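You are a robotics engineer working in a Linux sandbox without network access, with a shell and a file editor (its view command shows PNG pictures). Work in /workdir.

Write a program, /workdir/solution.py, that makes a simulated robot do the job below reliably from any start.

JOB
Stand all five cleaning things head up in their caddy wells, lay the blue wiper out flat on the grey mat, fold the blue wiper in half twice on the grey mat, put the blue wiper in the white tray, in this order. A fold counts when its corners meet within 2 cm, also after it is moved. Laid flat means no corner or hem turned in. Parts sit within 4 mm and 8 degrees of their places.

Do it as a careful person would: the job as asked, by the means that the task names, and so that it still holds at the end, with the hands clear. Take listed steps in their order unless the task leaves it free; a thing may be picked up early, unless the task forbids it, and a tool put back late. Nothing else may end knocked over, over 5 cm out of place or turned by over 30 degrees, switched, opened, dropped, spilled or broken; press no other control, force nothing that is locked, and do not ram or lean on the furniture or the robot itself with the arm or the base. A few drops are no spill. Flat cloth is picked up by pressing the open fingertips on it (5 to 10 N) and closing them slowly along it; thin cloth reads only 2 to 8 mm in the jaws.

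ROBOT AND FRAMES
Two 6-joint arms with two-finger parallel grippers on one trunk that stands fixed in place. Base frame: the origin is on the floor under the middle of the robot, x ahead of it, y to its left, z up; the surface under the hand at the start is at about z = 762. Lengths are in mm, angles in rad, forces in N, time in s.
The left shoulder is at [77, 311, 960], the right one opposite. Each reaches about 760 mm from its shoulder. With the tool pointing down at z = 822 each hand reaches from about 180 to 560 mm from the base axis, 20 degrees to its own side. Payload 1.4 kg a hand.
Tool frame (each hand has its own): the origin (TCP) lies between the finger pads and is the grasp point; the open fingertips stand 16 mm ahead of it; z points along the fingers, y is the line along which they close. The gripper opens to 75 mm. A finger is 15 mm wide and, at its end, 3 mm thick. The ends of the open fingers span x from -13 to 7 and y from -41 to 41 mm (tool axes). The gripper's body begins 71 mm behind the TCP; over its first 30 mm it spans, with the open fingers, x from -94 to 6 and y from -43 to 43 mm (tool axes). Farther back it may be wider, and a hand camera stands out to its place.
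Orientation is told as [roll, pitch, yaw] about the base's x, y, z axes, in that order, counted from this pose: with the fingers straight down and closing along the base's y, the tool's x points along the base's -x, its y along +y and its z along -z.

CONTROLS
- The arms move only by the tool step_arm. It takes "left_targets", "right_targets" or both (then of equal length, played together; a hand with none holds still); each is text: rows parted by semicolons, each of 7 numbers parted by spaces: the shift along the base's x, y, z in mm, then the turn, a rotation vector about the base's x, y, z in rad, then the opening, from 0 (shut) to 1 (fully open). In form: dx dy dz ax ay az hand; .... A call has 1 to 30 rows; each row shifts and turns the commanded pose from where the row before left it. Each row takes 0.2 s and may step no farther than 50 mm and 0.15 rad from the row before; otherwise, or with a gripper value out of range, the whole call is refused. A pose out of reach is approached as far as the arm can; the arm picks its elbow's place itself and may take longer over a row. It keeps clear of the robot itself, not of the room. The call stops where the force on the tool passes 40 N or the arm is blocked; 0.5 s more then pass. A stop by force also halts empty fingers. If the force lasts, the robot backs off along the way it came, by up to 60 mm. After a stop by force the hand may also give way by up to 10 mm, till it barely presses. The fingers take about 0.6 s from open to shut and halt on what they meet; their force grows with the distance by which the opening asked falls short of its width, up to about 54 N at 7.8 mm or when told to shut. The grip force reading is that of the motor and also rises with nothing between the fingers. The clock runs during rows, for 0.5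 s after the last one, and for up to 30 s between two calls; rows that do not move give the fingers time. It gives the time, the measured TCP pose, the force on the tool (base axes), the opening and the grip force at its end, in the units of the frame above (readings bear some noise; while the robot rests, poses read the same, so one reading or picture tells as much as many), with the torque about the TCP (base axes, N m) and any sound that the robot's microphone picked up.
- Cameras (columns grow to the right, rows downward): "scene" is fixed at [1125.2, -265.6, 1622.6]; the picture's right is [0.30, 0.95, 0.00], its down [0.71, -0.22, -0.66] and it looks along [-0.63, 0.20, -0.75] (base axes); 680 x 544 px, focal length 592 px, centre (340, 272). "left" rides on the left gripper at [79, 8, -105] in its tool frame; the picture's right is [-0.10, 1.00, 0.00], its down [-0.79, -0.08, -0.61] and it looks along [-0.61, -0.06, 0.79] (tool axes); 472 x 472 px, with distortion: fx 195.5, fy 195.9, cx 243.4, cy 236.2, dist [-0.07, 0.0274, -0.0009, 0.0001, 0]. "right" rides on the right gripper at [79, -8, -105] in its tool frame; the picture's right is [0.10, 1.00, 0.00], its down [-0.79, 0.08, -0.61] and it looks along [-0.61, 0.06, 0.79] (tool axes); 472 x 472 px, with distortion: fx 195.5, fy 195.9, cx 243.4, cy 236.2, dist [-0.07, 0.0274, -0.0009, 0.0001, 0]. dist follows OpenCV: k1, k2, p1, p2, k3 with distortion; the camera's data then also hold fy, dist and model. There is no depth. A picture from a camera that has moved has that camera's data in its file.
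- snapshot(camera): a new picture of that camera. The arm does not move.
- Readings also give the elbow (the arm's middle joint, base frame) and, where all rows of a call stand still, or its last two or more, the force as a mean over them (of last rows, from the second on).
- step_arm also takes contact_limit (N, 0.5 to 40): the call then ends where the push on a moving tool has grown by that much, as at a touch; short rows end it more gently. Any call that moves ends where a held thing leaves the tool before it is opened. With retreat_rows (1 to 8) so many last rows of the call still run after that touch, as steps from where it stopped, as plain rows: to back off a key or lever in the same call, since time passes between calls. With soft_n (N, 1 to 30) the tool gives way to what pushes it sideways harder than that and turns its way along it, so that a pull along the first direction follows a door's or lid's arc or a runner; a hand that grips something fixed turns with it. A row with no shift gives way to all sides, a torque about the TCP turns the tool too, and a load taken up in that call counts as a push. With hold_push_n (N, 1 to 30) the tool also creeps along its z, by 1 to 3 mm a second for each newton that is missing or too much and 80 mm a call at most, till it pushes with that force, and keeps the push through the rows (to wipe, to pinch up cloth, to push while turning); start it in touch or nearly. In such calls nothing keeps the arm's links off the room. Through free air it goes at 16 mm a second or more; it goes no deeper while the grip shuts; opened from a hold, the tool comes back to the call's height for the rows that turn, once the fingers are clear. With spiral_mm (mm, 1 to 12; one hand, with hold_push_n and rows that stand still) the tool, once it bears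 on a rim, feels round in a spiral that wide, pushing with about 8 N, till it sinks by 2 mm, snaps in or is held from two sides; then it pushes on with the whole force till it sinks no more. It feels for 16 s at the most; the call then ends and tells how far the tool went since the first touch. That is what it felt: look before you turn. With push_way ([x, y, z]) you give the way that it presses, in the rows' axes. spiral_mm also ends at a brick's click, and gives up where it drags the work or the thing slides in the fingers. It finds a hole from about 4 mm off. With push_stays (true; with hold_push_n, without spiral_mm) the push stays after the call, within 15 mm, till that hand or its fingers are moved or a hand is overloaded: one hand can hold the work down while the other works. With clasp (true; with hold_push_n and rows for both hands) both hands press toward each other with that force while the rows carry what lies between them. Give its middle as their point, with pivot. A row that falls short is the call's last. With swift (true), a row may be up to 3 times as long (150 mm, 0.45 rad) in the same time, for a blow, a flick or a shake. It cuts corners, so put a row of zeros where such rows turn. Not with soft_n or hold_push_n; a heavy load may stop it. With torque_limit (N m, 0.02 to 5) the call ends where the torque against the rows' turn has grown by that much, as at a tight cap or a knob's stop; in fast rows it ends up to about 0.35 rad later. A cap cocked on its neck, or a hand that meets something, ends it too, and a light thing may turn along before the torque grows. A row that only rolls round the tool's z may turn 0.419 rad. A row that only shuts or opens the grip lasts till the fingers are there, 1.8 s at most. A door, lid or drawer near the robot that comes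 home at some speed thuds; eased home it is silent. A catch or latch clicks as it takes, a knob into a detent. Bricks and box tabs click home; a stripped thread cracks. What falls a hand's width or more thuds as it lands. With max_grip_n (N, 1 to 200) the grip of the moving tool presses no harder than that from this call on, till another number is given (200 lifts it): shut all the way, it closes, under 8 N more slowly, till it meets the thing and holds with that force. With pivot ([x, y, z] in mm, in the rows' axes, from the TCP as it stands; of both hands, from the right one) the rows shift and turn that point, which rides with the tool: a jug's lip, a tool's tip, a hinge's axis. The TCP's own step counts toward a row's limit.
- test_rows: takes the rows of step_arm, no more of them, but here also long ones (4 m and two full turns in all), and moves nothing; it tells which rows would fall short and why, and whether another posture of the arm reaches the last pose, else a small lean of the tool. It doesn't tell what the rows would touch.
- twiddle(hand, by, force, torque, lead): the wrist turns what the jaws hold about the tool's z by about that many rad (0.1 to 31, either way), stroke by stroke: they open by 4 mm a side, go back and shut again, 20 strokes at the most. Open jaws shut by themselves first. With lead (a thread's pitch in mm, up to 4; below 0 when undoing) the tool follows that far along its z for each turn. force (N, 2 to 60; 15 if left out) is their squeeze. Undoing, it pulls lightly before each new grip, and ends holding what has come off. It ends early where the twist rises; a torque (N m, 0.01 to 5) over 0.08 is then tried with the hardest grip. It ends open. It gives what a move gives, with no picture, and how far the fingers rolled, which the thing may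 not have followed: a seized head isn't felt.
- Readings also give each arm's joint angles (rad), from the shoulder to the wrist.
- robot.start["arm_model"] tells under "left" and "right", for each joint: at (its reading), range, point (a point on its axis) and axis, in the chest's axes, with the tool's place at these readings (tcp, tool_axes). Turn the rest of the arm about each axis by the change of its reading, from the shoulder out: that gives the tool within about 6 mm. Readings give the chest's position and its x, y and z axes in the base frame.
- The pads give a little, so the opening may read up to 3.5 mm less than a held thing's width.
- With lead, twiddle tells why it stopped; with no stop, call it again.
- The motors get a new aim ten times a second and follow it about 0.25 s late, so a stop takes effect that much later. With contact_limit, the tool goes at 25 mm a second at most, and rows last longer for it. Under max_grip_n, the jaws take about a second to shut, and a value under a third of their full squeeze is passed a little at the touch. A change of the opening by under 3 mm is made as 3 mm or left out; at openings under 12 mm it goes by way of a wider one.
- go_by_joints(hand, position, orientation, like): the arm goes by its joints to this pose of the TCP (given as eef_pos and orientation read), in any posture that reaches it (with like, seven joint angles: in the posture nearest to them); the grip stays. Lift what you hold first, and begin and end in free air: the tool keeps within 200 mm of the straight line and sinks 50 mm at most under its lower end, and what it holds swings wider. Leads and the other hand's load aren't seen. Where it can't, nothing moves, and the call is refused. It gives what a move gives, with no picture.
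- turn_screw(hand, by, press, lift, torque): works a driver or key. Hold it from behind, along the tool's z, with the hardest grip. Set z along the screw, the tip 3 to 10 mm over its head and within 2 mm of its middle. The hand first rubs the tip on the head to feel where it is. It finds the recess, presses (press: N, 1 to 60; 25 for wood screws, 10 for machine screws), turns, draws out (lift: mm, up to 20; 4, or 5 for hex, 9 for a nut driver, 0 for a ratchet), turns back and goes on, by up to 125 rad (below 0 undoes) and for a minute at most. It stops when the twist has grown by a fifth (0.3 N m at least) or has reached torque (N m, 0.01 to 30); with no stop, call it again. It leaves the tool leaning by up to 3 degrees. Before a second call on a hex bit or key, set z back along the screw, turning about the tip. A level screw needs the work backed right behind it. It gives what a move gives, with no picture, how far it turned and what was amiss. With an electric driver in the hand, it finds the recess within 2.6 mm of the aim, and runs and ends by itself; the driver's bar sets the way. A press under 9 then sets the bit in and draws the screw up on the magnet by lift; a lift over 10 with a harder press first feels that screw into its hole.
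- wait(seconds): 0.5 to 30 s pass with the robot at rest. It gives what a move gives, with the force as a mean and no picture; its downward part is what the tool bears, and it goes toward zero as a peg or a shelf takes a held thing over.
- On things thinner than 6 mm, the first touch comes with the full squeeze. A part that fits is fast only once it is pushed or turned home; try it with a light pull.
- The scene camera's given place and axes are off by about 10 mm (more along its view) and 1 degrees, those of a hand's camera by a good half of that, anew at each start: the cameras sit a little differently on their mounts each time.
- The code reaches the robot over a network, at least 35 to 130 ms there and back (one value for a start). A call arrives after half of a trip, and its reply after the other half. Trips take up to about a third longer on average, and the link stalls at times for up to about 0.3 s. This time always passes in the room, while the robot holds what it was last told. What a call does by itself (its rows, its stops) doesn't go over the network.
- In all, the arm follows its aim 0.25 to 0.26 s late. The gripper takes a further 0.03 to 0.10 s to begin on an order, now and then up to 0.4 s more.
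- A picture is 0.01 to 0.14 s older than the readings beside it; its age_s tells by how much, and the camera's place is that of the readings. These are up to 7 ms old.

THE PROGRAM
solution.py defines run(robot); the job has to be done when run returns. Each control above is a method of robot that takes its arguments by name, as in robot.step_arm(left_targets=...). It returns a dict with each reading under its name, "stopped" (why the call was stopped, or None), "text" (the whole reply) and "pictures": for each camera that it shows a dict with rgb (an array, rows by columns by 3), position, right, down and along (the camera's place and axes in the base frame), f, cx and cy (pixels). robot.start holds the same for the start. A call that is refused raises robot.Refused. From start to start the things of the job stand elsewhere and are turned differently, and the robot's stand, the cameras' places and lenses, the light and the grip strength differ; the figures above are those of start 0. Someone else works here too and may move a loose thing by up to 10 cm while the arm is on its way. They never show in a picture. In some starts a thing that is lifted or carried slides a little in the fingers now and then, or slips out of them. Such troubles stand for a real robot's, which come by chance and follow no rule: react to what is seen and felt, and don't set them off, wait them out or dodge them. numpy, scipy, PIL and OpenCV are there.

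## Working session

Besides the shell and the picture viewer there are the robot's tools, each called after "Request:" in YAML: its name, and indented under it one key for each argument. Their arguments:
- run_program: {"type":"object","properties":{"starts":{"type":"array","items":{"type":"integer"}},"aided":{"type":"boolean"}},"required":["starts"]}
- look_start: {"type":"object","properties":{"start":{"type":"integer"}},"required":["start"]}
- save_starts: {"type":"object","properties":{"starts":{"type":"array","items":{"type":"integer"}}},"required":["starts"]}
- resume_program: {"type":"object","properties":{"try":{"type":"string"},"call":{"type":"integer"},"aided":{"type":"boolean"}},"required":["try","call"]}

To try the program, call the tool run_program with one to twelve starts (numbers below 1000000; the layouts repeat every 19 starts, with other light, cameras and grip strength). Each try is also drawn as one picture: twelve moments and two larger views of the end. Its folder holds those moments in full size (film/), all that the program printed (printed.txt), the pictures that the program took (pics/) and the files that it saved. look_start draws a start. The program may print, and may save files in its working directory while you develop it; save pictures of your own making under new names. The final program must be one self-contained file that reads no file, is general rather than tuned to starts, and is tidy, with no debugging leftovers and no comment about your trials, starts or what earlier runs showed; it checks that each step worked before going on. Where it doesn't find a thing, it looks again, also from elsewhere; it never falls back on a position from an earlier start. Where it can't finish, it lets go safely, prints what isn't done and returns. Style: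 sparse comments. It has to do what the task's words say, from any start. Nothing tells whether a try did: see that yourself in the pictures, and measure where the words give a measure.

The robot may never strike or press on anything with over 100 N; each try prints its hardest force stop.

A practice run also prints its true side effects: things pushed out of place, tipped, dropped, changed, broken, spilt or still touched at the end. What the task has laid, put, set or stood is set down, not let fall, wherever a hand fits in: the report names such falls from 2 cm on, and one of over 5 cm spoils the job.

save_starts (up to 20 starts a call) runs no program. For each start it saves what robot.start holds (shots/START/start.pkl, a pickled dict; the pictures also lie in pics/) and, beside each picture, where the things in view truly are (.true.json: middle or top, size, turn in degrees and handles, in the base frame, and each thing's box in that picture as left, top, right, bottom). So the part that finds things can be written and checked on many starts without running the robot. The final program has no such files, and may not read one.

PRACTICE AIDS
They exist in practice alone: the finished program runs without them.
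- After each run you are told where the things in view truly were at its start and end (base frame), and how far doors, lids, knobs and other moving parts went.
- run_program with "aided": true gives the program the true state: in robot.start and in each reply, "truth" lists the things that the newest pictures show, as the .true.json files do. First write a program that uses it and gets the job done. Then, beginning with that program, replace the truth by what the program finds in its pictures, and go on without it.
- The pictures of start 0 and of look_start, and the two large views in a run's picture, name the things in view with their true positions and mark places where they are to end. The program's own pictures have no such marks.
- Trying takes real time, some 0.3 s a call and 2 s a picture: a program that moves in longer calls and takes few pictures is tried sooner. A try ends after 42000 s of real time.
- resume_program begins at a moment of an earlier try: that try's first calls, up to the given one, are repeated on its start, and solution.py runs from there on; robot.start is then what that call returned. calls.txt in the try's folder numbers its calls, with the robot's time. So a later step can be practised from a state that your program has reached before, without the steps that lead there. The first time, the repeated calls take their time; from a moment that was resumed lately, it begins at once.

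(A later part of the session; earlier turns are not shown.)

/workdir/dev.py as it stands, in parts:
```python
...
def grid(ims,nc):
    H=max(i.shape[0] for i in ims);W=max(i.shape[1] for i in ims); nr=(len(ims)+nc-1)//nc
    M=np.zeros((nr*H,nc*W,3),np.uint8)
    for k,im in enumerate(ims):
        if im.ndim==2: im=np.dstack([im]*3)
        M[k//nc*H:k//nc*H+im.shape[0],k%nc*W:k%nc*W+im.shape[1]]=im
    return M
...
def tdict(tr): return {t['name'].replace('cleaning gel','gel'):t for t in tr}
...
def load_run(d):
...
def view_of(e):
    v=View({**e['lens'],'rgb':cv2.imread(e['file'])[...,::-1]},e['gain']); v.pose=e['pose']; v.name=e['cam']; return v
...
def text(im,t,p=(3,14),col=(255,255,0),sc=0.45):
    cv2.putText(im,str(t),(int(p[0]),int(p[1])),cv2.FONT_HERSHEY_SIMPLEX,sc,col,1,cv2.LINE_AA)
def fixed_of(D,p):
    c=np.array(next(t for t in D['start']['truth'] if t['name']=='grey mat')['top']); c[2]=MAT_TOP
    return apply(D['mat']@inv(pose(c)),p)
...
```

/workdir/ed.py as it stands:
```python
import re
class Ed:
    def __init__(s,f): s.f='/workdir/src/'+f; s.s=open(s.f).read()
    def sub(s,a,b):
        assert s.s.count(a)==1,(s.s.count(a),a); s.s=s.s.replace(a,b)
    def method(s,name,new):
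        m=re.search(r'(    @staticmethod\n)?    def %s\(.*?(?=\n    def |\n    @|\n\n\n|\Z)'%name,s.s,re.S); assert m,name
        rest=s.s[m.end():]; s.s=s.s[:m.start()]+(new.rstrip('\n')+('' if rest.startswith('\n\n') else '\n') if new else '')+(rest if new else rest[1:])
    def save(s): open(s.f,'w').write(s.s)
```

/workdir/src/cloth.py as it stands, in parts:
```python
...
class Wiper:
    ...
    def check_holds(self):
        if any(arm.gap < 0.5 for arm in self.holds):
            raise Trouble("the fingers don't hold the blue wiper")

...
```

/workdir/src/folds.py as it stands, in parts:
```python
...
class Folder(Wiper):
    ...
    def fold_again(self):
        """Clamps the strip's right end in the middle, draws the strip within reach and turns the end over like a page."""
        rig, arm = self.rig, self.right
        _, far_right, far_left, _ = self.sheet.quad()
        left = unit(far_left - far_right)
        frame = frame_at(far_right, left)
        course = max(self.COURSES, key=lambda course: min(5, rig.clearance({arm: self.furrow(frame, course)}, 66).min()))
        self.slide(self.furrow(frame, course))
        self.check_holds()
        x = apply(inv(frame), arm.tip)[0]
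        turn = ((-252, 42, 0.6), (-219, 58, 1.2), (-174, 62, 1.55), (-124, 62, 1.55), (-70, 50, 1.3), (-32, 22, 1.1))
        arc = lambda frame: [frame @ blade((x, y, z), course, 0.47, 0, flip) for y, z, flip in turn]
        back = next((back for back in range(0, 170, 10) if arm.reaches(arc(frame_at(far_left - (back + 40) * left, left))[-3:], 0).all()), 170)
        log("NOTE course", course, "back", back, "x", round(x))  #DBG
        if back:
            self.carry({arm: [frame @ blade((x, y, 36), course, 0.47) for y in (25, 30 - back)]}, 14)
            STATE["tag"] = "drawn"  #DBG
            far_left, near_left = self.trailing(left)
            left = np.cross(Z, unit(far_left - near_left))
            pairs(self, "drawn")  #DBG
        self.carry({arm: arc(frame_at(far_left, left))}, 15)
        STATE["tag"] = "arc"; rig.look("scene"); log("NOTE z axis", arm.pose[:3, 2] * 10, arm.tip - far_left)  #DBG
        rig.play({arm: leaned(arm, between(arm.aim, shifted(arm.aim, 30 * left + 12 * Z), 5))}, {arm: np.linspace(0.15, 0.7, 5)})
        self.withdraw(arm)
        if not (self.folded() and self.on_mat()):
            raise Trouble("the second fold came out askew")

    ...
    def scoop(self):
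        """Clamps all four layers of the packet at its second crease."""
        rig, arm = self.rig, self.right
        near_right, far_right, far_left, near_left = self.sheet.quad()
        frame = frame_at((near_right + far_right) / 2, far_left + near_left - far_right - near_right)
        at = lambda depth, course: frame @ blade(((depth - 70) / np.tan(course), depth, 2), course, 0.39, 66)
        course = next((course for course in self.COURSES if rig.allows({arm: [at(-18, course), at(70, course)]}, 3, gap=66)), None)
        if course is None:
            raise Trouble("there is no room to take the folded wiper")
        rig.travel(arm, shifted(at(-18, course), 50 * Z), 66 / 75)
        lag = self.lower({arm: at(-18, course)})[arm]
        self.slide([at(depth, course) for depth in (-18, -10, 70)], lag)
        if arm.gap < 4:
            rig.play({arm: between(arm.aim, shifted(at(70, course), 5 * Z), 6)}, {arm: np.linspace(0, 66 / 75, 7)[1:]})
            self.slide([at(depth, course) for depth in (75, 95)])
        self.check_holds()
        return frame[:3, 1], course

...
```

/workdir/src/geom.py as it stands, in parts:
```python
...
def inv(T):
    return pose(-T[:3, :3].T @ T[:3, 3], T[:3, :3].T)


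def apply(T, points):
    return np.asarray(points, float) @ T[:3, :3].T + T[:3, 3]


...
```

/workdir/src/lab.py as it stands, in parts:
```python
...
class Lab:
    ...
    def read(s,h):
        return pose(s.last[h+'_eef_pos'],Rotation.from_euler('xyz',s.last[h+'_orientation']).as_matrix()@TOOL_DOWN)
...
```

View /workdir/v/a.png

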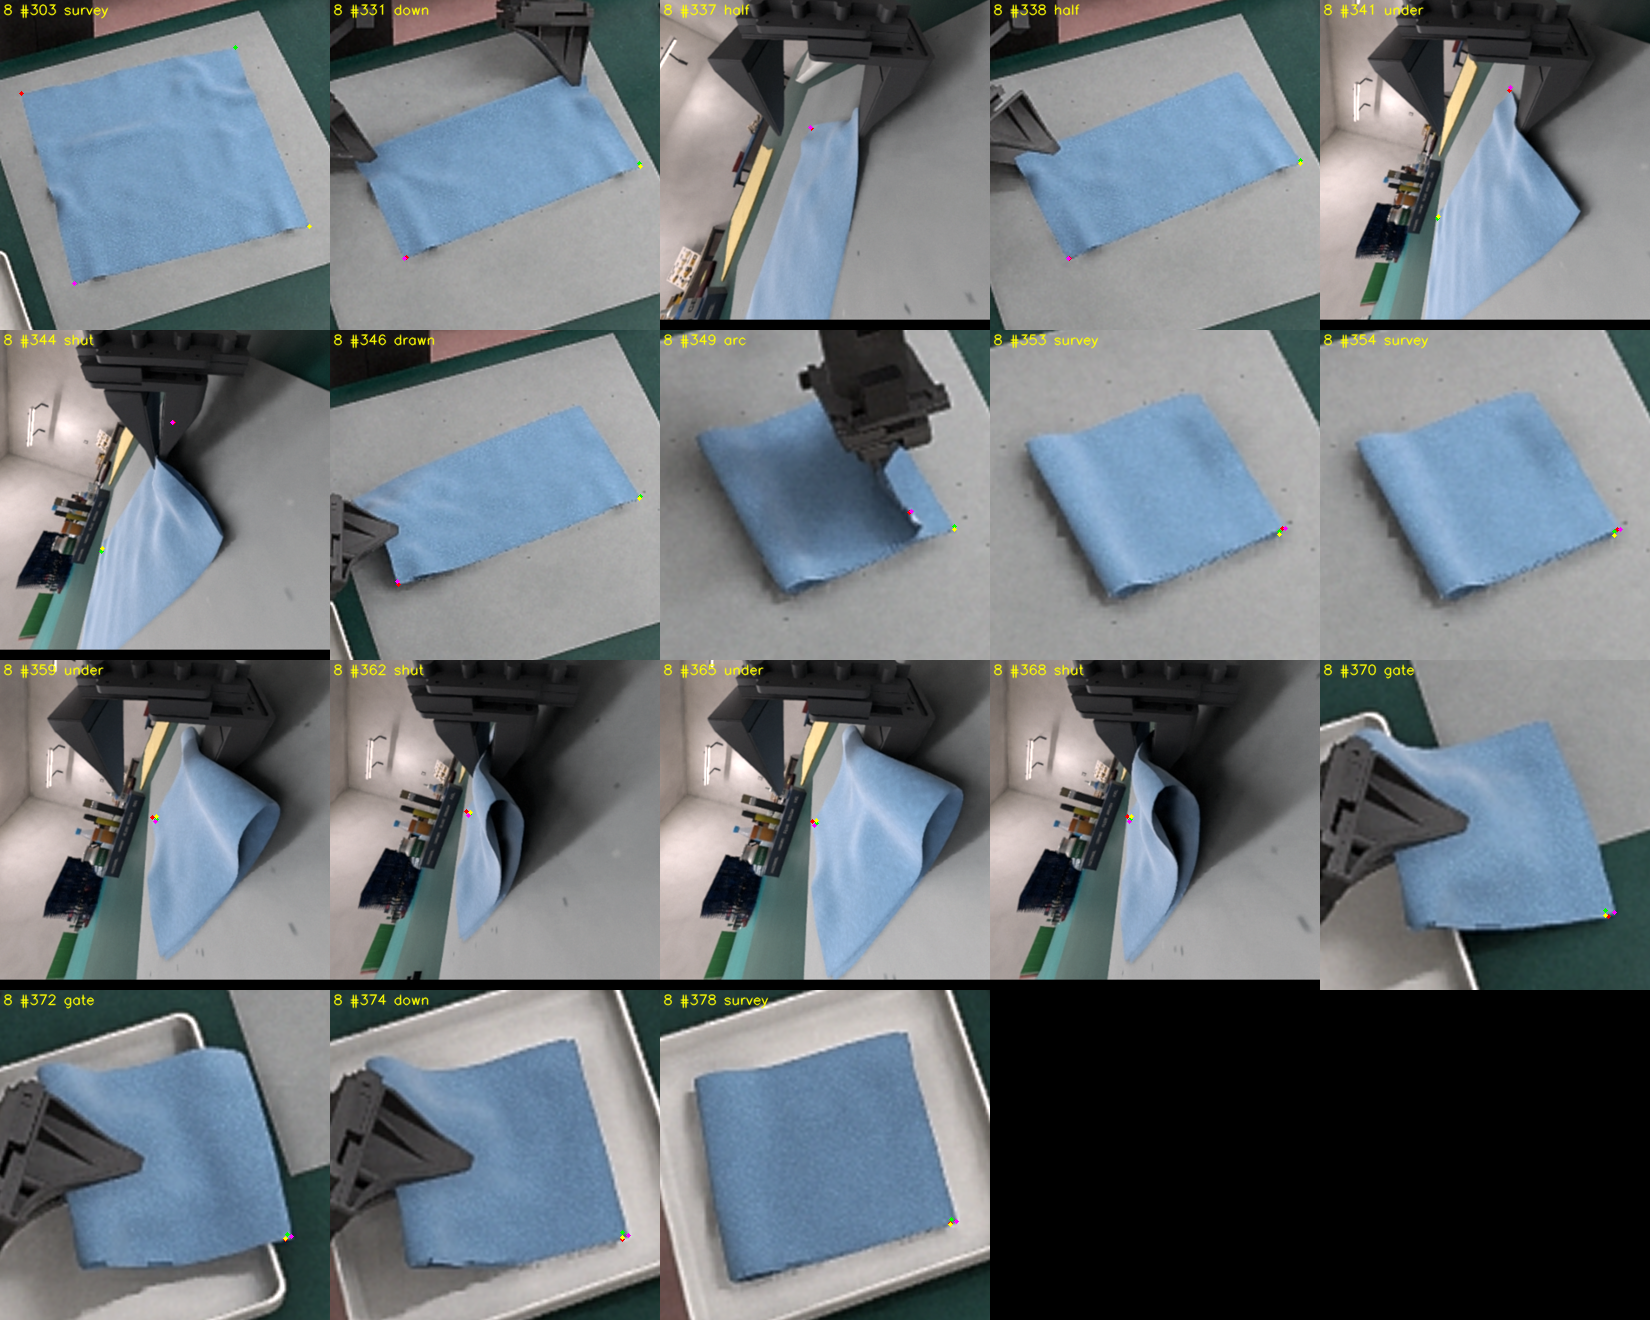

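```bash
cd /workdir; cat > /tmp/e.py <<'E'
from ed import Ed
e=Ed('folds.py')
a=e.s.index('        if arm.gap < 4:'); b=e.s.index('        self.check_holds()\n        return frame')
e.s=e.s[:a]+e.s[b:]
e.sub('(depth - 70)','(depth - 75)'); e.sub('at(70, course)','at(78, course)'); e.sub('(-18, -10, 70)','(-18, -10, 78)')
e.save()
E
PYTHONPATH=. python3 /tmp/e.py; cp -r src old/src_106; cat src/find.py src/plan.py src/stow.py src/models.py
```

```text
MARKS = {"alcohol dispenser": 1, "swab tube": 1, "flux pen": 0, "board brush": 2, "gel bottle": 0}
CELL = 5.0
FIELD = np.stack(np.meshgrid(np.arange(150, 860, CELL), np.arange(-720, 760, CELL), [0], indexing="ij"), -1)[:, :, 0]


def agreed(views, points, colour):
    """The share of the views that show this colour at each point."""
    found, shown = np.sum([view.evidence(points, colour) for view in views], 0)
    return np.float32(found / (shown + 0.3))


def section_support(views, section, feet, axes, others=()):
    """How well a section's colour shows on the near side of a thing, and not beside it."""
    foot, top, half, _, colour = section
    middles = feet[..., None, :] + axes[..., None, :] * np.linspace(foot, top, 3 + int(top - foot) // 20)[1:-1, None]
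    total, weights = 0, 0.3
    for view in views:
        across = np.cross(axes[..., None, :], unit(view.eye - middles))
        found, shown = view.evidence(middles + np.min(half) * np.cross(unit(across), axes[..., None, :]), colour)
        shown = shown & ~hidden(middles, view.eye, others) if others else shown
        beside = sum(view.evidence(middles + way * (np.max(half) + 10) * unit(across), colour)[0] for way in (-1, 1))
        sharpness = np.minimum(2 * view.focal[0] / np.linalg.norm(view.eye - middles, axis=-1), 1)
        weight = shown * sharpness ** 2 * np.clip(np.linalg.norm(across, axis=-1) * 2 - 0.4, 0, 1)
        total += (weight * found * (1 - beside * (0.25 if colour in ("white", "frosted", "black") else 0.5))).mean(-1)
        weights += weight.mean(-1)
    return (total + 0.15 * bool(others)) / weights


def support(views, shape, poses, others=()):
    shares = [section_support(views, section, poses[..., :3, 3], poses[..., :3, 2], others) for section in shape.sections if section[4]]
    return np.exp(np.log(np.add(shares, 0.02)).mean(0))


def lying(yaw):
    return rot(yaw * Z) @ rot(np.pi / 2 * X)


def likely_poses(views, name):
    """Poses, standing or lying, at which the pictures show a cleaning thing's colours; the best first."""
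    shape, poses = SHAPES[name], []
    mark, thickness = shape.sections[MARKS[name]], np.min(shape.sections[0][2])
    height = (mark[0] + mark[1]) / 2
    best = lambda score, count: FIELD.reshape(-1, 3)[np.argsort(-score.ravel())[:count]]
    poses += [pose(foot + TABLE * Z) for foot in best(section_support(views, mark, FIELD + TABLE * Z, Z), 150)]
    for z in (TABLE + thickness, TABLE + RAIL + thickness):
        found = agreed(views, FIELD + z * Z, mark[4])
        found = cv2.blur(found, (3, 3)) - cv2.blur(found, (13, 13))
        spots = np.concatenate([best(found, 100), best(found * (found == ndimage.maximum_filter(found, 5)), 40)]) + z * Z
        poses += [pose(spot - height * R[:, 2], R) for R in map(lying, np.arange(48) * np.pi / 24) for spot in spots]
    poses = np.array(poses)
    return distinct(poses, support(views, shape, poses), shape.length * Z)


def distinct(poses, scores, end, count=5):
    kept = []
    while len(kept) < count and scores.max() > 0.1:
        kept.append(poses[scores.argmax()])
        moved = poses - kept[-1]
        scores = np.where(np.linalg.norm(moved[:, :3, 3], axis=1) + np.linalg.norm(moved[:, :3] @ np.r_[end, 1], axis=1) < 30 * len(kept), 0, scores)
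    return kept


def likely_boxes(views, colour, half, z, yaws, free=True):
    """Poses of level rectangles of this colour that stand out from what is round them."""
    own, bare = (agreed(views, FIELD + z * Z, name) * free for name in (colour, "table"))
    ticks = np.arange(-40, 41) * CELL
    offsets = np.stack(np.meshgrid(ticks, ticks, [0], indexing="ij"), -1)[:, :, 0]
    poses, scores = [], []
    for yaw in yaws:
        out = (np.abs(offsets @ rot(yaw * Z))[..., :2] - half).max(-1)
        inner, ring = (np.float32(mask / mask.sum()) for mask in (out < 0, (out > 0) & (out < 25)))
        score = cv2.filter2D(own, -1, inner - ring) - cv2.filter2D(bare, -1, inner)
        poses.append(pose(FIELD.reshape(-1, 3)[score.argmax()] + TABLE * Z, rot(yaw * Z)))
        scores.append(score.max())
    return distinct(np.array(poses), np.array(scores), half[0] * X, 3)


def fitted(views, shape, poses, others=(), reaches=(7, 4, 2, 2)):
    """The body whose outline fits the pictures best, starting from each of these poses."""
    bodies = []
    for T in poses:
        tilt = 0.7 if T[2, 2] > 0.99 else 8 if T[2, 2] > 0.1 else 1.5
        bodies.append(Body(shape, T, spread_of(vec(1, 1, 0.3 if tilt < 1 else 0.5) * reaches[0], (tilt, tilt, 5))))
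        align(views, bodies[-1:], reaches, others)
        bodies[-1].spread = None
        bodies[-1].support = float(support(views, shape, bodies[-1].pose, others)) if shape in SHAPES.values() else 1.0
    return max(bodies, key=merit, default=None)


def merit(body):
    return body.share * body.support * body.found ** 0.5


def refitted(views, old, others, enough):
    """A body fitted near its old pose or, where too little of its outline is found there, farther off."""
    near = fitted(views, old.shape, [old.pose], others)
    if near.share > enough:
        return near
    far = fitted(views, old.shape, [old.pose], others, (20, 14, 9, 6, 4, 2, 2))
    return far if merit(far) > 1.3 * merit(near) else near


def locate_tray(rig):
    arm, views, beside = rig.right, [], rig.mat.gap(FIELD + MAT_TOP * Z) > 5
    for place in (None, tool_pose((480, -330, 970), 0, 0.4, 0), tool_pose((480, -150, 970), -0.8, 0.4, -0.8)):
        if place is not None:
            rig.travel(arm, leaned(arm, place)[0])
        views.append(rig.look("scene" if place is None else arm.side))
        tray = fitted(views, TRAY, likely_boxes(views, "tray", (110, 110), TABLE + 12, np.arange(18) * np.pi / 36, beside))
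        compare(rig, "tray", "wiper tray", tray) if 0 else log("tray", tray and "%.2f" % tray.share, tray and truth(rig, "wiper tray") and level(tray.pose[:3, 3] - fixed(rig, truth(rig, "wiper tray")["top"])))  #DBG
        if tray and tray.share > 0.45:
            rig.solids["tray"] = tray
            return tray.pose
    raise Trouble("the white tray isn't in sight")
GRIP_HEIGHTS = {"alcohol dispenser": (37, 44, 52), "swab tube": (44, 58), "flux pen": (42, 49, 56, 66, 76),
                "board brush": (48, 56, 66, 76, 86), "gel bottle": (37, 46)}
SQUEEZE = {"alcohol dispenser": 30, "swab tube": 20, "flux pen": 35, "board brush": 40, "gel bottle": 20}
DEPTH, WIDER = 30.0, 13.0
ANY_SPIN, FLIPS = np.arange(24) * np.pi / 12, np.array([0, np.pi])
# The place is given in the caddy's frame; a move that doesn't go home ends on the mat.
Move = namedtuple("Move", "cost name grasp spin home place")


def spun(T, spins):
    return T @ np.array([pose(R=R) for R in turns(Z, np.atleast_1d(spins))]).reshape(np.shape(spins) + (4, 4))


def seat(caddy, well):
    return caddy.pose @ pose((WELLS[well][0], 0, CADDY_TOP - DEPTH))


def width_in(shape, grasp):
    half = shape.sections[0][2]
    return 2 * (half if shape.round else np.abs(grasp[:2, 1]) @ half)


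def filling(shape):
    """Balls that fill a thing, in its own frame."""
    heights = np.linspace(shape.radius * 0.7, shape.length - shape.radius * 0.7, 7)
    return np.c_[np.outer(heights, Z), np.full(7, shape.radius)]


def homes(rig, name):
    return spun(seat(rig.solids["caddy"], name), ANY_SPIN if SHAPES[name].round else FLIPS)


def free_places(rig, name, standing):
    """Poses for a thing on a free part of the mat, each with its half turn next."""
    shape = SHAPES[name]
    spots = [rig.mat.pose[:3, 3] + (x, y, 0) for x in (-60, 0, 70) for y in (60, 130)]
    poses = [pose(spot, rot(yaw / 2 * Z)) if standing else
             pose(spot + np.min(shape.sections[0][2]) * Z, lying(yaw)) @ pose(-shape.length / 2 * Z)
             for spot in spots for yaw in ANY_SPIN[::2]]
    gaps = [min(body.gap(apply(T, filling(shape)[:, :3])).min() for other, body in rig.solids.items() if other != name) for T in poses]
    return np.concatenate([spun(T, FLIPS) for T, gap in zip(poses, gaps) if gap >= min(60, max(gaps) - 20)])


def grasps(name, standing):
    """Tool poses in a thing's frame, each with a cost. With a lean above zero the camera sees the thing's foot."""
    shape, found = SHAPES[name], []
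    if standing:
        ways = [(lean, 7 * np.sin(lean) - 3 * np.cos(lean), 0.8 * abs(lean - 0.15) + 2 * max(-lean, 0)) for lean in np.arange(-0.75, 1.21, 0.15)]
    else:
        ways = [(sign * lean, sign * (under - corner * np.cos(lean) - np.sin(lean)), abs(lean - 1.1) + cost + 0.04 * (10 - under) ** 2)
                for sign, corner, cost in ((1, 8, 0), (-1, 5, 3.5)) for lean in np.arange(0.7, 1.51, 0.1) for under in (3.5, 6.5, 10)]
    for side, height, (lean, deeper, cost) in itertools.product((np.pi / 2, 0)[:1 + (standing and not shape.round)], GRIP_HEIGHTS[name], ways):
        grasp = at_tip(height * Z + deeper * heading(side), tool_pose((0, 0, 0), side, lean, side))
        hand = hand_balls(width_in(shape, grasp) + WIDER)
        if (shape.gap(apply(grasp, hand[:, :3])) - hand[:, 3]).min() > 4:
            found.append((grasp, cost + 0.005 * abs(height - 0.45 * shape.length)))
    return (np.array(column) for column in zip(*found))


def crowding(gap, least=2.0, ample=14.0):
    return np.where(gap < least, np.inf, (1.5 * np.maximum(ample - gap, 0) / (ample - least)) ** 2)


class Ways:
    """The costs of moving a thing: by grasp, by the pose in which it is taken and by the pose in which it is set down."""

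    def __init__(self, rig, name, sources, targets=None, failed=(), grasp=None):
        self.rig, self.name, self.sources, self.home = rig, name, sources, targets is None
        self.targets = homes(rig, name) if self.home else targets
        self.grasps, self.cost = grasps(name, sources[0, 2, 2] > 0.7) if grasp is None else (grasp[None], np.zeros(1))
        for move in failed:
            self.cost += (move.name == name) * 2 * (np.linalg.norm(self.grasps - move.grasp, axis=(1, 2)) < 5)
        self.ends = [self.rate(sources, WIDER) if grasp is None else (np.zeros((1, 1)), {}), self.rate(self.targets, 8)]

    def rate(self, poses, wider):
        """What each grasp at each pose costs by itself, and what each other thing adds when loose and when stowed."""
        arm, solids, shape = self.rig.left, self.rig.solids, SHAPES[self.name]
        tools = poses @ self.grasps[:, None]
        joints = np.array([arm.joints_for(pose(rise * Z) @ tools) for rise in (0, 60)])
        own = crowding(arm.chain.margin(joints).min(0), 0.06, 0.25) / 2 + 6 * np.abs(tools[..., 2, 1])
        own += crowding(joints[..., 2].min(0), 0.4, 1.0)
        able = np.isfinite(own)
        widths = np.array([round(width_in(shape, grasp)) for grasp in self.grasps])[able.nonzero()[0]]
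        centres, radii = arm.balls(tools[able], 0)
        for width in set(widths):
            centres[widths == width] = arm.balls(tools[able][widths == width], width + wider)[0]
        centres, radii = centres[:, len(arm.load):], radii[len(arm.load):]
        heights = centres[..., 2] - radii - TABLE
        own[able] += crowding(heights[:, radii < 15].min(1), -2.5, 0) + crowding(heights[:, radii > 15].min(1), 8, 60) / 2
        own[able] += crowding(np.min([room((centres + rise * Z, radii), []) for rise in (0, 35, 70)], 0), 2, 24)
        gap = lambda body: nearness((centres, radii), body)
        own[able] += sum(crowding(gap(solids[name]), 0.5, 5) / 2 for name in ("caddy", "rest") if name in solids)
        extras, feet = {}, poses[able.nonzero()[1], :3, 3]
        sight = np.linspace(feet, centres[:, -13], 12, axis=1) + 35 * Z, np.full(12, 5.0)
        for name in SHAPES.keys() & solids.keys() - {self.name}:
            extras[name] = np.zeros((2,) + own.shape)
            for extra, body in zip(extras[name], (solids[name], Body(SHAPES[name], seat(solids["caddy"], name)))):
                extra[able] = crowding(gap(body)) + (nearness(sight, body) < 0)
                extra[:, body.gap(poses[:, :3, 3] + 12 * poses[:, :3, 2]) < np.min(shape.sections[0][2]) - 4] = np.inf
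        return own, extras

    def costs(self, done):
        taking, setting = (own + sum(extra[int(name in done)] for name, extra in extras.items()) for own, extras in self.ends)
        return self.cost[:, None], taking, setting

    def onward(self, done):
        """The least cost from each source pose or its half turn."""
        grasping, taking, setting = self.costs(done)
        return (grasping + taking + setting.min(1, keepdims=True)).min(0).reshape(-1, 2).min(1).repeat(2)

    def best(self, done=(), more=0):
        grasping, taking, setting = self.costs(done)
        costs = grasping + taking.min(1, keepdims=True) + setting + more
        grasp, target = np.unravel_index(costs.argmin(), costs.shape)
        spin = inv(self.sources[0]) @ self.sources[taking[grasp].argmin()]
        return Move(costs.min(), self.name, self.grasps[grasp], spin, self.home, inv(self.rig.solids["caddy"].pose) @ self.targets[target])


def plan_moves(rig, names, failed=()):
    """The moves that stow these things, in the order that leaves the hand the most room."""
    rolls = np.add.outer(FLIPS, (0, -0.13, 0.13, -0.26, 0.26, -0.39, 0.39)).ravel()
    direct, detours = {}, {name: [] for name in names}
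    for name in names:
        body = rig.solids[name]
        lies = body.pose[2, 2] < 0.7
        sources = spun(body.pose, FLIPS if not body.shape.round else rolls if lies else ANY_SPIN)
        direct[name] = Ways(rig, name, sources, failed=failed)
        if max(direct[name].best(done).cost for done in ((), names)) > 4:
            # On the mat the hand can take a thing anew from a better side.
            for standing in (True, False)[:1 + lies]:
                stops = free_places(rig, name, standing)
                detours[name].append((Ways(rig, name, sources, stops, failed), Ways(rig, name, stops), 3 if standing else 1))

    @functools.cache
    def best(name, done):
        moves = [there.best(done, onward.onward(done) + more) for there, onward, more in detours[name]]
        return min([direct[name].best(done), *moves], key=lambda move: move.cost)

    def total(moves):
        return sum(min(move.cost, 100 - k) - k * sum(other.name == move.name for other in failed) for k, move in enumerate(moves))

    return min(([best(name, frozenset(order[:k])) for k, name in enumerate(order)] for order in itertools.permutations(names)), key=total)
def upright_of(T):
    """The pose of a round thing with its spin taken out."""
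    axis = T[:3, 2]
    across = unit(np.cross(Y, axis) if axis[2] > 0.7 else np.cross(Z, axis))
    return pose(T[:3, 3], np.c_[across, np.cross(axis, across), axis])


class Stower:
    """Finds the cleaning things and stands them in their wells with the left hand."""

    LOOKS = ((330, 480, 990, -0.9, 0.1), (300, 300, 1000, 0, 0), (330, 150, 990, 0.9, 0.1), (490, 360, 970, 0.2, 0.4))
    MORE_LOOKS = ((420, 560, 960, 0.3, 0.3), (590, 300, 950, 0, 0.7), (480, 80, 960, 0.3, 0.4), (300, 60, 980, -0.6, 0.1))
< truncated lines 269-311 >
... if name == "board brush" and abs(body.pose[2, 2]) < 0.1 and abs(body.pose[2, 3] - TABLE - RAIL - 5) < 4:
            rest = pose(level(apply(body.pose, 56 * Z)) + TABLE * Z, rot(bearing(np.cross(Z, body.pose[:3, 2])) * Z))
            self.solids.setdefault("rest", Body(REST, rest @ pose(-19 * X)))

    def survey(self):
        rig, arm, views = self.rig, self.arm, []
        STATE["tag"] = "find"  #DBG
        for looks in (self.LOOKS, self.MORE_LOOKS):
            for x, y, z, yaw, lean in looks:
                rig.travel(arm, leaned(arm, tool_pose((x, y, z), yaw, lean, yaw))[0], 1.0)
                views.append(rig.learn(arm) if len(arm.sightings) < 12 else rig.look(arm.side))
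            views.append(rig.look("scene"))
            if self.locate_caddy(views) and all([self.locate(views, name) for name in SHAPES]):
                return
        if "caddy" not in self.solids:
            raise Trouble("the caddy isn't in sight")

    def seated(self, name):
        if name not in self.solids:
            return False
        off = inv(seat(self.solids["caddy"], name)) @ self.solids[name].pose
        return norm(off[:2, 3] + 45 * off[:2, 2]) < 5 and abs(off[2, 3]) < 5 and off[2, 2] > 0.98

    def confirm(self, views, name):
        """Corrects a thing's pose by these pictures."""
        body = refitted(views, self.solids[name], self.others(name), 0.5)
        compare(self.rig, "confirm", name, body, "%.2f" % support(views[-1:], body.shape, body.pose, self.others(name)))  #DBG
        if body.share < 0.3 or min(body.support, support(views[-1:], body.shape, body.pose, self.others(name))) < 0.2:
            raise Trouble(f"the {name} isn't where it was seen")
        self.note(name, body)

    def descend(self, goal, heights, point=TIP):
        """Comes down in steps, each aimed beyond its goal by what the arm trailed in the one before; gives the last lag."""
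        arm = self.arm
        lag = lambda: np.clip(apply(arm.aim, point) - apply(arm.pose, point), -12, 12)
        for height in heights:
            if not self.rig.move({arm: shifted(goal, height * Z + lag())}, 5):
                raise Trouble("the left hand was stopped")
        return lag()

    def take(self, move):
        rig, arm, name, shape = self.rig, self.arm, move.name, SHAPES[move.name]
        goal = lambda: self.solids[name].pose @ move.spin @ move.grasp
        width, top = width_in(shape, move.grasp), apply(self.solids[name].pose, shape.length * Z)[2]
        centres, radii = arm.balls(goal())
        near = max(top + 18 - tip_of(goal())[2], 40)
        STATE["tag"] = "hover"  #DBG
        high = TABLE + 140 - (centres[:-12, 2] - radii[:-12]).min()
        rig.travel(arm, leaned(arm, shifted(goal(), max(high, near + 20) * Z))[0], min(1.0, (width + WIDER) / 75))
        views = [rig.look(arm.side)]
        self.confirm(views, name)
        rig.move({arm: leaned(arm, shifted(goal(), near * Z), margin=0.03)}, 20)
        views.append(rig.look(arm.side))
        self.confirm(views, name)
        if not rig.allows({arm: [goal(), shifted(goal(), 20 * Z)]}, -3, skip=[name, "rest"]):
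            raise Trouble(f"there is no room to take the {name}")
        self.descend(goal(), (near - 12, 14, 5, 0))
        log("at", arm.tip - tip_of(goal()), arm.force)  #DBG
        rig.grip({arm: 0.0}, 3, max_grip_n=SQUEEZE[name])
        log("gap", arm.gap - width, arm.squeeze)  #DBG
        if abs(arm.gap - width + 1.5) > 4.5:
            raise Trouble(f"the fingers missed the {name}")
        # The jaws centre the thing and set it square to them.
        off = twist_between(np.eye(4), inv(arm.pose) @ goal()) * vec(1, 0, 1, 0, 1, 0)
        self.hold(self.solids.pop(name).shape, nudged(np.eye(4), off) @ inv(move.grasp))
        self.rise(45)

    def hold(self, shape, held):
        balls = filling(shape)
        self.held, self.arm.load = held, np.c_[apply(held, balls[:, :3]), balls[:, 3]]

    def check_hold(self, move):
        if self.arm.gap < width_in(SHAPES[move.name], move.grasp) - 6:
            raise Trouble(f"the {move.name} has slipped in the fingers")

    def sight(self, move):
        """Measures in one picture how the thing sits in the hand and where its well is."""
        arm, shape = self.arm, SHAPES[move.name]
        view, tries = self.rig.look(arm.side), []
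        for shift, turn, reaches in ((1.2, 1.5, (5, 3, 2, 2)), (5, 12, (24, 16, 10, 6, 3, 2))):
            T, lever = arm.pose @ self.held, np.kron(np.eye(2), arm.pose[:3, :3])
            lever[:3, 3:] = np.cross(arm.pose[:3, :3].T, T[:3, 3] - arm.tip).T
            tries.append(Body(shape, T, lever @ spread_of((shift, 0.7, shift), (0.7, turn, 0.7)) @ lever.T))
            align([view], tries[-1:], reaches, self.others(move.name))
        thing = tries[int(tries[1].found > 1.25 * tries[0].found + 3)]
        compare(self.rig, "sight%d" % tries.index(thing), move.name, thing, apply(inv(arm.pose), thing.pose[:3, 3]) - self.held[:3, 3])  #DBG
        self.hold(shape, inv(arm.pose) @ thing.pose)
        if move.home and not self.locate_caddy([view], thing):
            raise Trouble("the caddy isn't where it was seen")

    def goal(self, move):
        return self.solids["caddy"].pose @ move.place @ inv(self.held)

    def bring(self, move):
        """Brings the thing over its place; gives the move, planned anew if the thing or the caddy has shifted too far."""
        rig, arm = self.rig, self.arm
        for _ in range(4):
            before = self.goal(move)
            STATE["tag"] = "sight"  #DBG
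            rig.travel(arm, leaned(arm, shifted(before, (DEPTH + 25) * Z), margin=0.04)[0])
            self.check_hold(move)
            self.sight(move)
            if not rig.allows({arm: [self.goal(move), shifted(self.goal(move), (DEPTH + 15) * Z)]}, -2, skip=["caddy"]):
                move = self.replan(move.name, move.home)
            elif norm(twist_between(before, self.goal(move)) * vec(1, 1, 1, 100, 100, 100)) < 5:
                return move
        raise Trouble(f"the hand can't bring the {move.name} to its place")

    def replan(self, name, home):
        stands = SHAPES[name].length < 100
        for targets in [None] if home else [free_places(self.rig, name, standing) for standing in (stands, not stands)]:
            move = Ways(self.rig, name, np.eye(4)[None], targets, grasp=inv(self.held)).best()
            if np.isfinite(move.cost):
                return move
        raise Trouble(f"the hand can't bring the {name} to its place")

    def enter(self, move, attempt):
        """Dips one edge of the foot into the well, draws it against the wall and rights the thing, pressing lightly."""
        rig, arm, shape, foot = self.rig, self.arm, SHAPES[move.name], self.held[:3, 3]
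        mouth = shifted(self.goal(move) @ self.held, DEPTH * Z + 1.3 * np.sqrt(attempt) * heading(2.4 * attempt))
        radius = norm(shape.sections[0][2])
        angle = 0.8 / np.sqrt(radius)

        def tilted(way, part, ahead, up, force=np.zeros(3)):
            return arm.pushing(nudged(mouth, np.r_[ahead * way + up * Z, part * angle * np.cross(Z, way)]) @ inv(self.held), force, foot)

        def ease(way):
            path = np.array([tilted(way, 1, -3, 15), tilted(way, 1, 0, -1, 1.5 * way - 2 * Z)])
            space = min(arm.chain.margin(arm.joints_for(path)).min() * 80, rig.clearance({arm: path}, skip=["caddy"]).min(), 6)
            return space - abs(abs(way @ path[0, :3, 1]) - attempt % 3 / 2) + 2 * min(arm.joints_for(path[0])[2], 1)

        way = max((heading(bearing(mouth[:3, 0]) + k * np.pi / 4) for k in range(1, 9, 1 if shape.round else 2)), key=ease)
        while angle > 0.1 and ease(way) < 2:
            angle *= 0.8
        lag = self.descend(tilted(way, 1, -3, radius * angle), (14, 8, 5, 3), foot)
        log("rim", apply(arm.pose, foot) - apply(tilted(way, 1, -3, radius * angle + 3), foot), "way", way, "%.1f ease %.1f angle %.2f" % (way @ arm.pose[:3, 1], ease(way), angle))  #DBG
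        stops = [tilted(way, 1, -3, 0, -Z), tilted(way, 1, 0, -1, 1.5 * way - 2 * Z), tilted(way, 0.3, 0, -2, way - 3 * Z), tilted(way, 0, 0, -3, -2.5 * Z)]
        rig.move({arm: [shifted(T, lag) for T in stops]}, 6)
        log("in", apply(arm.pose, foot) - mouth[:3, 3], arm.force)  #DBG
        return apply(arm.pose, foot)[2] < mouth[2, 3] - 6

    def set_down(self, move):
        rig, arm = self.rig, self.arm
        for attempt in range(9):
            move = self.bring(move)
            goal, foot = self.goal(move), self.held[:3, 3]
            short = lambda: apply(arm.pose, foot)[2] - apply(goal, foot)[2]
            if not move.home:
                self.descend(goal, (DEPTH, 16), foot)
                place = nudged(goal @ self.held, twist_between(arm.pose, arm.aim) * vec(0, 0, 0, 1, 1, 0))
                self.descend(place @ inv(self.held), (8, 3, -1, -3), foot)
                log("stood", np.degrees(twist_between(arm.pose, goal)[3:]))  #DBG
            elif self.enter(move, attempt):
                goal = shifted(goal, level(apply(arm.pose, foot) - apply(goal, foot)) / 2)
                rig.move({arm: [goal, arm.pushing(shifted(goal, -3 * Z), -2 * Z, foot)]}, 6)
                if short() > 3:
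                    log("WIGGLE", short())  #DBG
                    rocked = [nudged(goal, np.r_[-3 * Z + 4 * heading(k * np.pi / 2) * (k < 6), 0, 0, 0]) for k in range(7)]
                    rig.move({arm: [arm.pushing(T, -4 * Z, foot) for T in rocked]}, 6)
            log("home", apply(arm.pose, foot) - apply(self.goal(move), foot), arm.force)  #DBG
            self.check_hold(move)
            if short() < 12:
                return self.release(move, self.goal(move) @ self.held)
            self.rise(DEPTH + 25 - short())
        raise Trouble(f"the {move.name} doesn't go into its well")

    def release(self, move, place):
        rig, arm, shape = self.rig, self.arm, SHAPES[move.name]
        rig.move({arm: arm.pose}, 6)
        rig.grip({arm: min(1.0, (max(arm.gap, width_in(shape, move.grasp)) + 8) / 75)}, max_grip_n=200)
        self.note(move.name, Body(shape, place))
        self.held, arm.load = None, np.zeros((0, 4))
        self.rise(max(apply(place, shape.length * Z)[2] + 20 - arm.tip[2], 40))

    def rise(self, height):
        start = self.arm.pose
        self.rig.play({self.arm: leaned(self.arm, between(start, shifted(start, height * Z), 6), margin=0.03)})

    def let_go(self, move):
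        """Sets the thing down on the mat, if the hand still has it, and draws the hand clear."""
        rig, arm = self.rig, self.arm
        if self.held is not None and arm.gap > 3:
            self.rise(35)
            with suppress(Trouble):
                return self.set_down(self.replan(move.name, False))
        if self.held is not None and arm.gap > 3:
            log("LAST RESORT", why())  #DBG
            low = np.min(apply(arm.pose, arm.load[:, :3])[:, 2] - arm.load[:, 3]) - MAT_TOP
            goals = [shifted(arm.pose, level(T[:3, 3] - arm.tip) - low * Z) for T in free_places(rig, move.name, True)[::24]]
            for goal in [goal for goal in goals if rig.allows({arm: [goal, shifted(goal, 40 * Z)]})][:1]:
                with suppress(Trouble):
                    rig.travel(arm, shifted(goal, 40 * Z))
                    rig.move({arm: goal}, 5, contact_limit=12)
        if self.held is not None:
            self.release(move, arm.pose @ self.held)
        elif arm.opening < 0.1:
            self.release(move, self.solids[move.name].pose)

    def stow_all(self):
        """Gives the names of the things that aren't in their wells at the end."""
        failed, idle, unseated = [], 0, lambda: [name for name in SHAPES if not self.seated(name)]
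        for left in range(12, -1, -1):
            self.survey()
            checkpoint(self.rig, "found")  #DBG
            if not unseated() or not left or idle == 2:
                break
            idle += 1
            while names := [name for name in unseated() if name in self.solids]:
                move = plan_moves(self.rig, names, failed)[0]
                log("MOVE", move.name, move.home, "cost %.1f lean %.1f h%.0f" % (move.cost, np.arctan2(-move.grasp[2, 0], -move.grasp[2, 2]), tip_of(move.grasp)[2]), 'up %.0f' % move.place[2, 2])  #DBG
                if np.isinf(move.cost):
                    break
                idle = 0
                try:
                    self.take(move)
                    self.set_down(move)
                except Trouble as trouble:
                    log("TROUBLE", trouble, why()); STATE["tag"] = "trouble"; self.rig.look("left"); self.rig.look("scene")  #DBG
                    failed.append(move)
                    self.let_go(move)
                    break
                checkpoint(self.rig, "stowed")  #DBG
                if not move.home:
                    break
        return unseated()
TABLE, MAT_TOP, RAIL = 760.0, 761.2, 10.0
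MAT_HALF = vec(195.3, 200.3)
CADDY_HALF, CADDY_TOP = (106.0, 29.0), 35.7
# Each well's place along the caddy and its half size.
WELLS = {"alcohol dispenser": (-76.0, 22.5), "swab tube": (-24.0, 15.5), "flux pen": (14.0, 7.9),
         "board brush": (48.0, (10.7, 6.7)), "gel bottle": (86.0, 11.7)}
SHAPES = {
    "alcohol dispenser": Shape([(0, 34.7, 22.2, 22.2, "white"), (34.7, 60.3, 22, 22, "green"),
                                (60.3, 64, 22.2, 22.2, "white"), (64, 72, 22.2, 15, "white"),
                                (72, 86, 14, 14, None), (86, 92, 15, 18, None)]),
    "swab tube": Shape([(0, 35, 15, 15, "frosted"), (35, 67.8, 15.2, 15.2, "orange"), (67.8, 71, 15, 15, None),
                        (71, 85, 15.5, 15.5, "orange")]),
    "flux pen": Shape([(0.5, 88.3, 7.5, 7.5, "yellow"), (88.3, 119, 7.5, 6.7, "black")]),
    "board brush": Shape([(0, 98, (10, 5), (10, 5), "black"), (98, 109.5, (10, 5), (10, 5), None),
                          (109.5, 128, (9.3, 5), (9.3, 5), "bristle")]),
    "gel bottle": Shape([(0, 32.7, 11, 11, "blue"), (32.7, 54.9, 11.3, 11.3, "white"), (54.9, 62.7, 11, 8.3, "blue"),
                         (62.7, 73.2, 6.7, 6.7, "white"), (73.2, 88, 3, 2, None)]),
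}


def mat_shape():
    shape = Shape([(-2, 0, MAT_HALF, MAT_HALF, None)], step=9, beside="table")
    shape.add_rim(shape.ring(MAT_HALF, 0), "mat")
    return shape


def caddy_shape():
    shape = Shape([(0, CADDY_TOP, CADDY_HALF, CADDY_HALF, None)], step=4)
    shape.add_rim(shape.ring(CADDY_HALF, CADDY_TOP), "slate")
    for place, half in WELLS.values():
        shape.add_rim(Shape([(0, 1, half, half, None)]).ring(half, CADDY_TOP) + place * X, "slate", hole=True)
    return shape


MAT, CADDY = mat_shape(), caddy_shape()
TRAY = Shape([(0, 25, (109, 109), (110, 110), "tray")], step=8, hollow=Shape([(-50, 80, (102, 102), (102, 102), None)]))
REST = Shape([(0, RAIL + 3, (41, 31), (41, 31), None)], hollow=Shape([(-50, 80, (90, 20), (90, 20), None)]))
BEAM = Body(Shape([(0, 62, (160, 434), (160, 434), None)]), pose((0, 0, 794)))
```

```bash
cd /workdir && sed -n 12,58p src/stow.py; for s in 40 44 54; do echo == $s; grep -v "register\|^.*\] confirm" runs/098_start$s/dbg.txt | grep -B9 -A12 -m1 "TROUBLE" | cut -c1-150; done; tail -8 runs/098_start44/dbg.txt | cut -c1-150; tail -5 runs/098_start44/printed.txt
```

```text
    MORE_LOOKS = ((420, 560, 960, 0.3, 0.3), (590, 300, 950, 0, 0.7), (480, 80, 960, 0.3, 0.4), (300, 60, 980, -0.6, 0.1))

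    def __init__(self, rig):
        self.rig, self.arm, self.solids = rig, rig.left, rig.solids
        self.held = None

    def others(self, name):
        return [body for other, body in self.solids.items() if other not in (name, "rest", "tray")]

    def locate_caddy(self, views, *more):
        """Finds the caddy, or corrects its pose and that of the things in it."""
        old, others = self.solids.get("caddy"), self.others("caddy") + list(more)
        body = old and refitted(views, old, others, 0.6)
        if not old or body.share < 0.6:
            left = FIELD[..., 1] > self.rig.mat.pose[1, 3] - 100
            boxes = likely_boxes(views, "slate", CADDY_HALF, TABLE + CADDY_TOP, np.arange(36) * np.pi / 36, left)
            boxes = [T for box in boxes for T in spun(box, FLIPS) if not old or T[:3, 0] @ old.pose[:3, 0] > 0]
            body = fitted(views, CADDY, boxes + [body.pose] if old else boxes, others, (10, 7, 4, 2, 2))
        compare(self.rig, "caddy", "caddy", body, body and old and (body.pose - old.pose)[:3, 3])  #DBG
        if not body or body.share < 0.4 or body.found < 30:
            return False
        for name in filter(self.seated, SHAPES):
            self.solids[name].pose = body.pose @ inv(old.pose) @ self.solids[name].pose
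        self.solids["caddy"] = body
        return True

    def locate(self, views, name):
        """Looks for a thing where it was last seen, and else all over these pictures."""
        shape, others, old = SHAPES[name], self.others(name), self.solids.pop(name, None)
        known = refitted(views, old or Body(shape, seat(self.solids["caddy"], name)), others, 0.4)
        bodies = [known] * int(known.share > 0.22 and known.support > 0.22)
        if known.share < 0.5 or known.support < 0.5:
            body = fitted(views, shape, likely_poses(views, name), others)
            bodies += [body] * bool(body and body.share > 0.38 and body.support > 0.35 and body.found > 35)
        compare(self.rig, "locate", name, max(bodies, key=merit) if bodies else known, "" if bodies else "LOST")  #DBG
        if bodies:
            self.note(name, max(bodies, key=merit))
        return bool(bodies)

    def note(self, name, body):
        if body.shape.round:
            body.pose = upright_of(body.pose)
        self.solids[name] = body
        if name == "board brush" and abs(body.pose[2, 2]) < 0.1 and abs(body.pose[2, 3] - TABLE - RAIL - 5) < 4:
            rest = pose(level(apply(body.pose, 56 * Z)) + TABLE * Z, rot(bearing(np.cross(Z, body.pose[:3, 2])) * Z))
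            self.solids.setdefault("rest", Body(REST, rest @ pose(-19 * X)))

== 40
[264 #135] gap -0.1999999999999993 19.9
[271 #138] sight0 tub s0.84 f59 u0.00 [ 0.9 -2.3 -1.7] tilt 1/1 [ 0.6 -0.9 -0.1]
[271 #138] caddy cad s0.88 f140 u1.00 [ 0.3 -0.9 -0.6] tilt 1/1 [-0.5 -4.6 -1.8]
[278 #142] rim [-1.8 -0.2 -2.7] way [-1.  -0.1  0. ] -0.7 ease 7.3 angle 0.21
[282 #143] in [-1.6  2.4 -9.8] [-4.6  1.3 -1.1]
[284 #144] home [ 0.7  1.1 -0.5] [ 2.4 -0.3  5.2]
[288 #147] MOVE alcohol dispenser True cost 0.2 lean 0.3 h52 up 1
[297 #155] at [-0.6  0.3 -0.7] [-0.7 -0.9 -0.1]
[299 #156] gap -1.5 29.4
[303 #158] TROUBLE the alcohol dispenser has slipped in the fingers l reach 0.42 6/8 j3 beam 151 room 14 swab tube apart 494
[308 #162] LAST RESORT l reach 0.46 0/6 j3 beam 149 room 45 caddy apart 300
[311 #164] stopped stopped in row 6 (left hand): the force on the tool changed by as much as was asked; the commanded pose now lies on the row's line,
[326 #176] caddy cad s0.90 f548 u1.00 [ 0.  -0.2 -0.5] tilt 1/1 [-0.4  0.8  0.1]
[326 #176] locate dis s0.08 f18 u0.35 [ 6.4 -7.5 34.3] tilt 1/0 LOST
[326 #176] locate tub s0.87 f135 u0.78 [-0.4 -1.2  0.3] tilt 1/1 
[326 #176] locate pen s0.77 f142 u0.82 [-0.4 -0.9 -0.8] tilt 1/1 
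[326 #176] locate bru s0.72 f144 u0.86 [-0.   0.1  0.7] tilt 1/1 
[326 #176] locate bot s0.67 f145 u0.73 [-0.3 -0.   0.8] tilt 1/1 
[338 #185] caddy cad s0.90 f1062 u1.00 [ 0.3  0.2 -0.1] tilt 1/1 [0.2 0.4 0.5]
[338 #185] locate dis s0.15 f62 u0.20 [180.1 148.7  24.3] tilt 1/0 LOST
[338 #185] locate tub s0.81 f266 u0.79 [-0.3 -0.7  0.8] tilt 1/1 
[338 #185] locate pen s0.73 f242 u0.85 [-0.4 -1.  -0.7] tilt 1/1 
== 44
== 54
[282 #146] caddy cad s0.95 f161 u1.00 [-0.6 -4.1 -2.9] tilt 0/0 [-0.6 -1.9 -0.4]
[288 #150] rim [2.5 0.6 5.1] way [-0.8  0.7  0. ] -0.0 ease 8.0 angle 0.21
[293 #151] in [ -1.9  -0.5 -10.9] [-3.2 -0.2 -1.2]
[295 #152] home [-0.8  0.   1.3] [-0.4  0.4  4.8]
[299 #155] MOVE alcohol dispenser True cost 0.3 lean 0.5 h37 up 1
[309 #163] at [-0.1  0.1  0.4] [-0.8 -0.7  0. ]
[311 #164] gap -1.2999999999999972 31.6
[315 #167] sight0 dis s0.16 f15 u0.00 [ 1.9  1.3 18.9] tilt 3/3 [0.3 0.8 0. ]
[315 #167] caddy cad s0.07 f7 u1.00 [-24.2 -25.3  -2.3] tilt 0/0 [-12.6  -5.1   0.6]
[315 #167] TROUBLE the caddy isn't where it was seen l reach 0.62 8/9 j3 beam 174 room 15 swab tube apart 445
[320 #172] sight1 dis s0.10 f10 u0.00 [-2.9  3.3 19.6] tilt 10/2 [ 9.   0.1 -5.7]
[322 #174] sight1 dis s0.09 f11 u0.00 [-4.1  6.9 20.7] tilt 9/7 [ 5.3 -0.  -4.7]
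[323 #176] sight0 dis s0.04 f4 u0.00 [-4.8  9.3 20.1] tilt 1/15 [-0.  -0.   0.1]
[331 #182] stood [6.9 4.  1.7]
[331 #182] home [  4.3 -16.9  20.5] [-1.2 -0.2  6.4]
[334 #185] sight0 dis s0.05 f6 u0.00 [-5.1  3.9 19.8] tilt 0/3 [-0.3 -0.1 -0.1]
[342 #191] stood [5.  3.2 0.8]
[342 #191] home [  4.  -10.1  21.3] [0.4 1.1 7.7]
[344 #194] sight0 dis s0.08 f9 u0.00 [-4.9  0.8 18.1] tilt 0/15 [ 0.2 -0.1  0.7]
[351 #200] stood [5.4 3.8 1.2]
[351 #200] home [  5.3 -13.6  20.4] [-2.7  1.4  8.2]
[354 #203] sight0 dis s0.06 f7 u0.00 [-3.2 -3.  17.7] tilt 1/31 [-0.5 -0.  -1.3]
[124 #67] confirm bot s0.62 f110 u0.87 [0.3 3.8 0.3] tilt 0/0 0.85
[130 #71] at [0.2 0.1 0.2] [-0.6  0.2  0.2]
[132 #72] gap -1.0 16.3
[136 #75] sight0 bot s0.97 f60 u0.00 [ 1.7 -1.3 -0.4] tilt 0/1 [-0.4 -0.3 -0.6]
[136 #75] caddy cad s1.00 f260 u1.00 [ 0.9 -1.3 -1. ] tilt 0/0 [ 1.  -1.2 -0.1]
[144 #79] rim [ 0.3  0.8 -0.4] way [-0.9 -0.3  0. ] 0.0 ease 8.0 angle 0.24
[148 #80] in [ -3.8   1.1 -12.9] [-2.4 -0.7 -0.7]
[150 #81] home [-3.1  0.3 -0.6] [-2.4 -0.2  1.8]
```

```bash
cd /workdir && cat tv.py; ls runs/098_start44; tail -3 runs/098_start44/calls.txt | cut -c1-200; python3 - <<'E'
exec(open('dev.py').read())
ims=[]
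for r,ns in (('098_start40',(151,159,160,174,176)),('098_start54',(159,167,168,169,172))):
    D=load_run('runs/'+r)
    for e in D['log']:
        if e['n'] in ns:
            v=view_of(e); im=cv2.resize(v.raw.astype(np.uint8),(400,400)) if e['cam']!='scene' else cv2.resize(v.raw[80:400,280:600].astype(np.uint8),(400,400)); text(im,f"{r} {e['n']} gap {e['gaps']['left']}"); ims.append(im)
            t=tdict(e['truth'] or []).get('alcohol dispenser'); 
            if t: print(r,e['n'],t['centre'],t['tilt'],apply(inv(e['tools']['left']),fixed_of(D,np.array(t['centre']))).round(),e['gaps']['left'])
save('a',grid(ims,5))
E
```

```text
exec(open('dev.py').read())
# tv.py run tags ncols [first last] : hand pictures with fitted outlines
ims=[]; lo,hi=(map(int,sys.argv[4:6]) if len(sys.argv)>5 else (0,9999)); S=float(os.environ.get('S',1.5))
for r in sys.argv[1].split(','):
  if ':' in r: r,a=r.split(':'); lo,hi=map(int,a.split('-'))
  D=load_run('runs/'+r)
  for e in D['log']:
    if (sys.argv[2]=='all' or e['tag'] in sys.argv[2].split(',')) and lo<=e['n']<=hi:
        v=covered_view(D,e); im=up(np.clip(255*(v.image/255)**.75,0,255).astype(np.uint8),S)
        for n,T in e.get('bodies',{}).items():
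            b=Body({**SHAPES,'caddy':CADDY,'tray':TRAY}[n],T); w=apply(T,b.shape.outline(apply(inv(T),v.eye))[0]); px=v.project(w[~hidden(w,v.eye,[b])])
            for p in (px[v.shows(px)]+.5)*S: im[int(p[1]),int(p[0])]=(255,0,0) if n!='caddy' else (255,255,0)
        if e['cam']!='scene': im=im[:int(330*S),int(70*S):int(400*S)][::-1,::-1] if not os.environ.get('FULL') else im[::-1,::-1]
        else: im=cv2.resize(im,None,fx=330/680,fy=330/680,interpolation=cv2.INTER_AREA)
        im=np.ascontiguousarray(im); text(im,f"{r[4:]} #{e['n']} {e['tag']}"); ims.append(im)
save('a',grid(ims,int(sys.argv[3])))
calls.txt
cp_0054_cal.pkl
cp_0063_found.pkl
cp_0084_stowed.pkl
dbg.txt
film
film.png
pics
printed.txt
solution.py
trace.txt
82 151.4 s step_arm
83 152.4 s step_arm
84 154.2 s step_arm
098_start40 151 [398.0, 198.0, 806.0] 0 [23. -2. 75.] 57.9
098_start40 159 [538.0, 149.0, 831.0] 2 [14.  1. 52.] 37.1
098_start40 160 [538.0, 149.0, 831.0] 2 [14.  1. 52.] 37.1
098_start40 176 [343.0, 11.0, 808.0] 0 [ 265. -314.   61.] 74.9
098_start54 159 [470.0, 150.0, 806.0] 0 [33.  2. 75.] 57.4
098_start54 167 [577.0, 301.0, 838.0] 3 [ 8. -1. 22.] 43.2
098_start54 168 [577.0, 301.0, 838.0] 3 [ 8. -1. 22.] 43.2
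098_start54 169 [577.0, 301.0, 838.0] 3 [ 8. -1. 22.] 43.2
098_start54 172 [446.0, -41.0, 838.0] 2 [ 7.  3. 23.] 43.2
```

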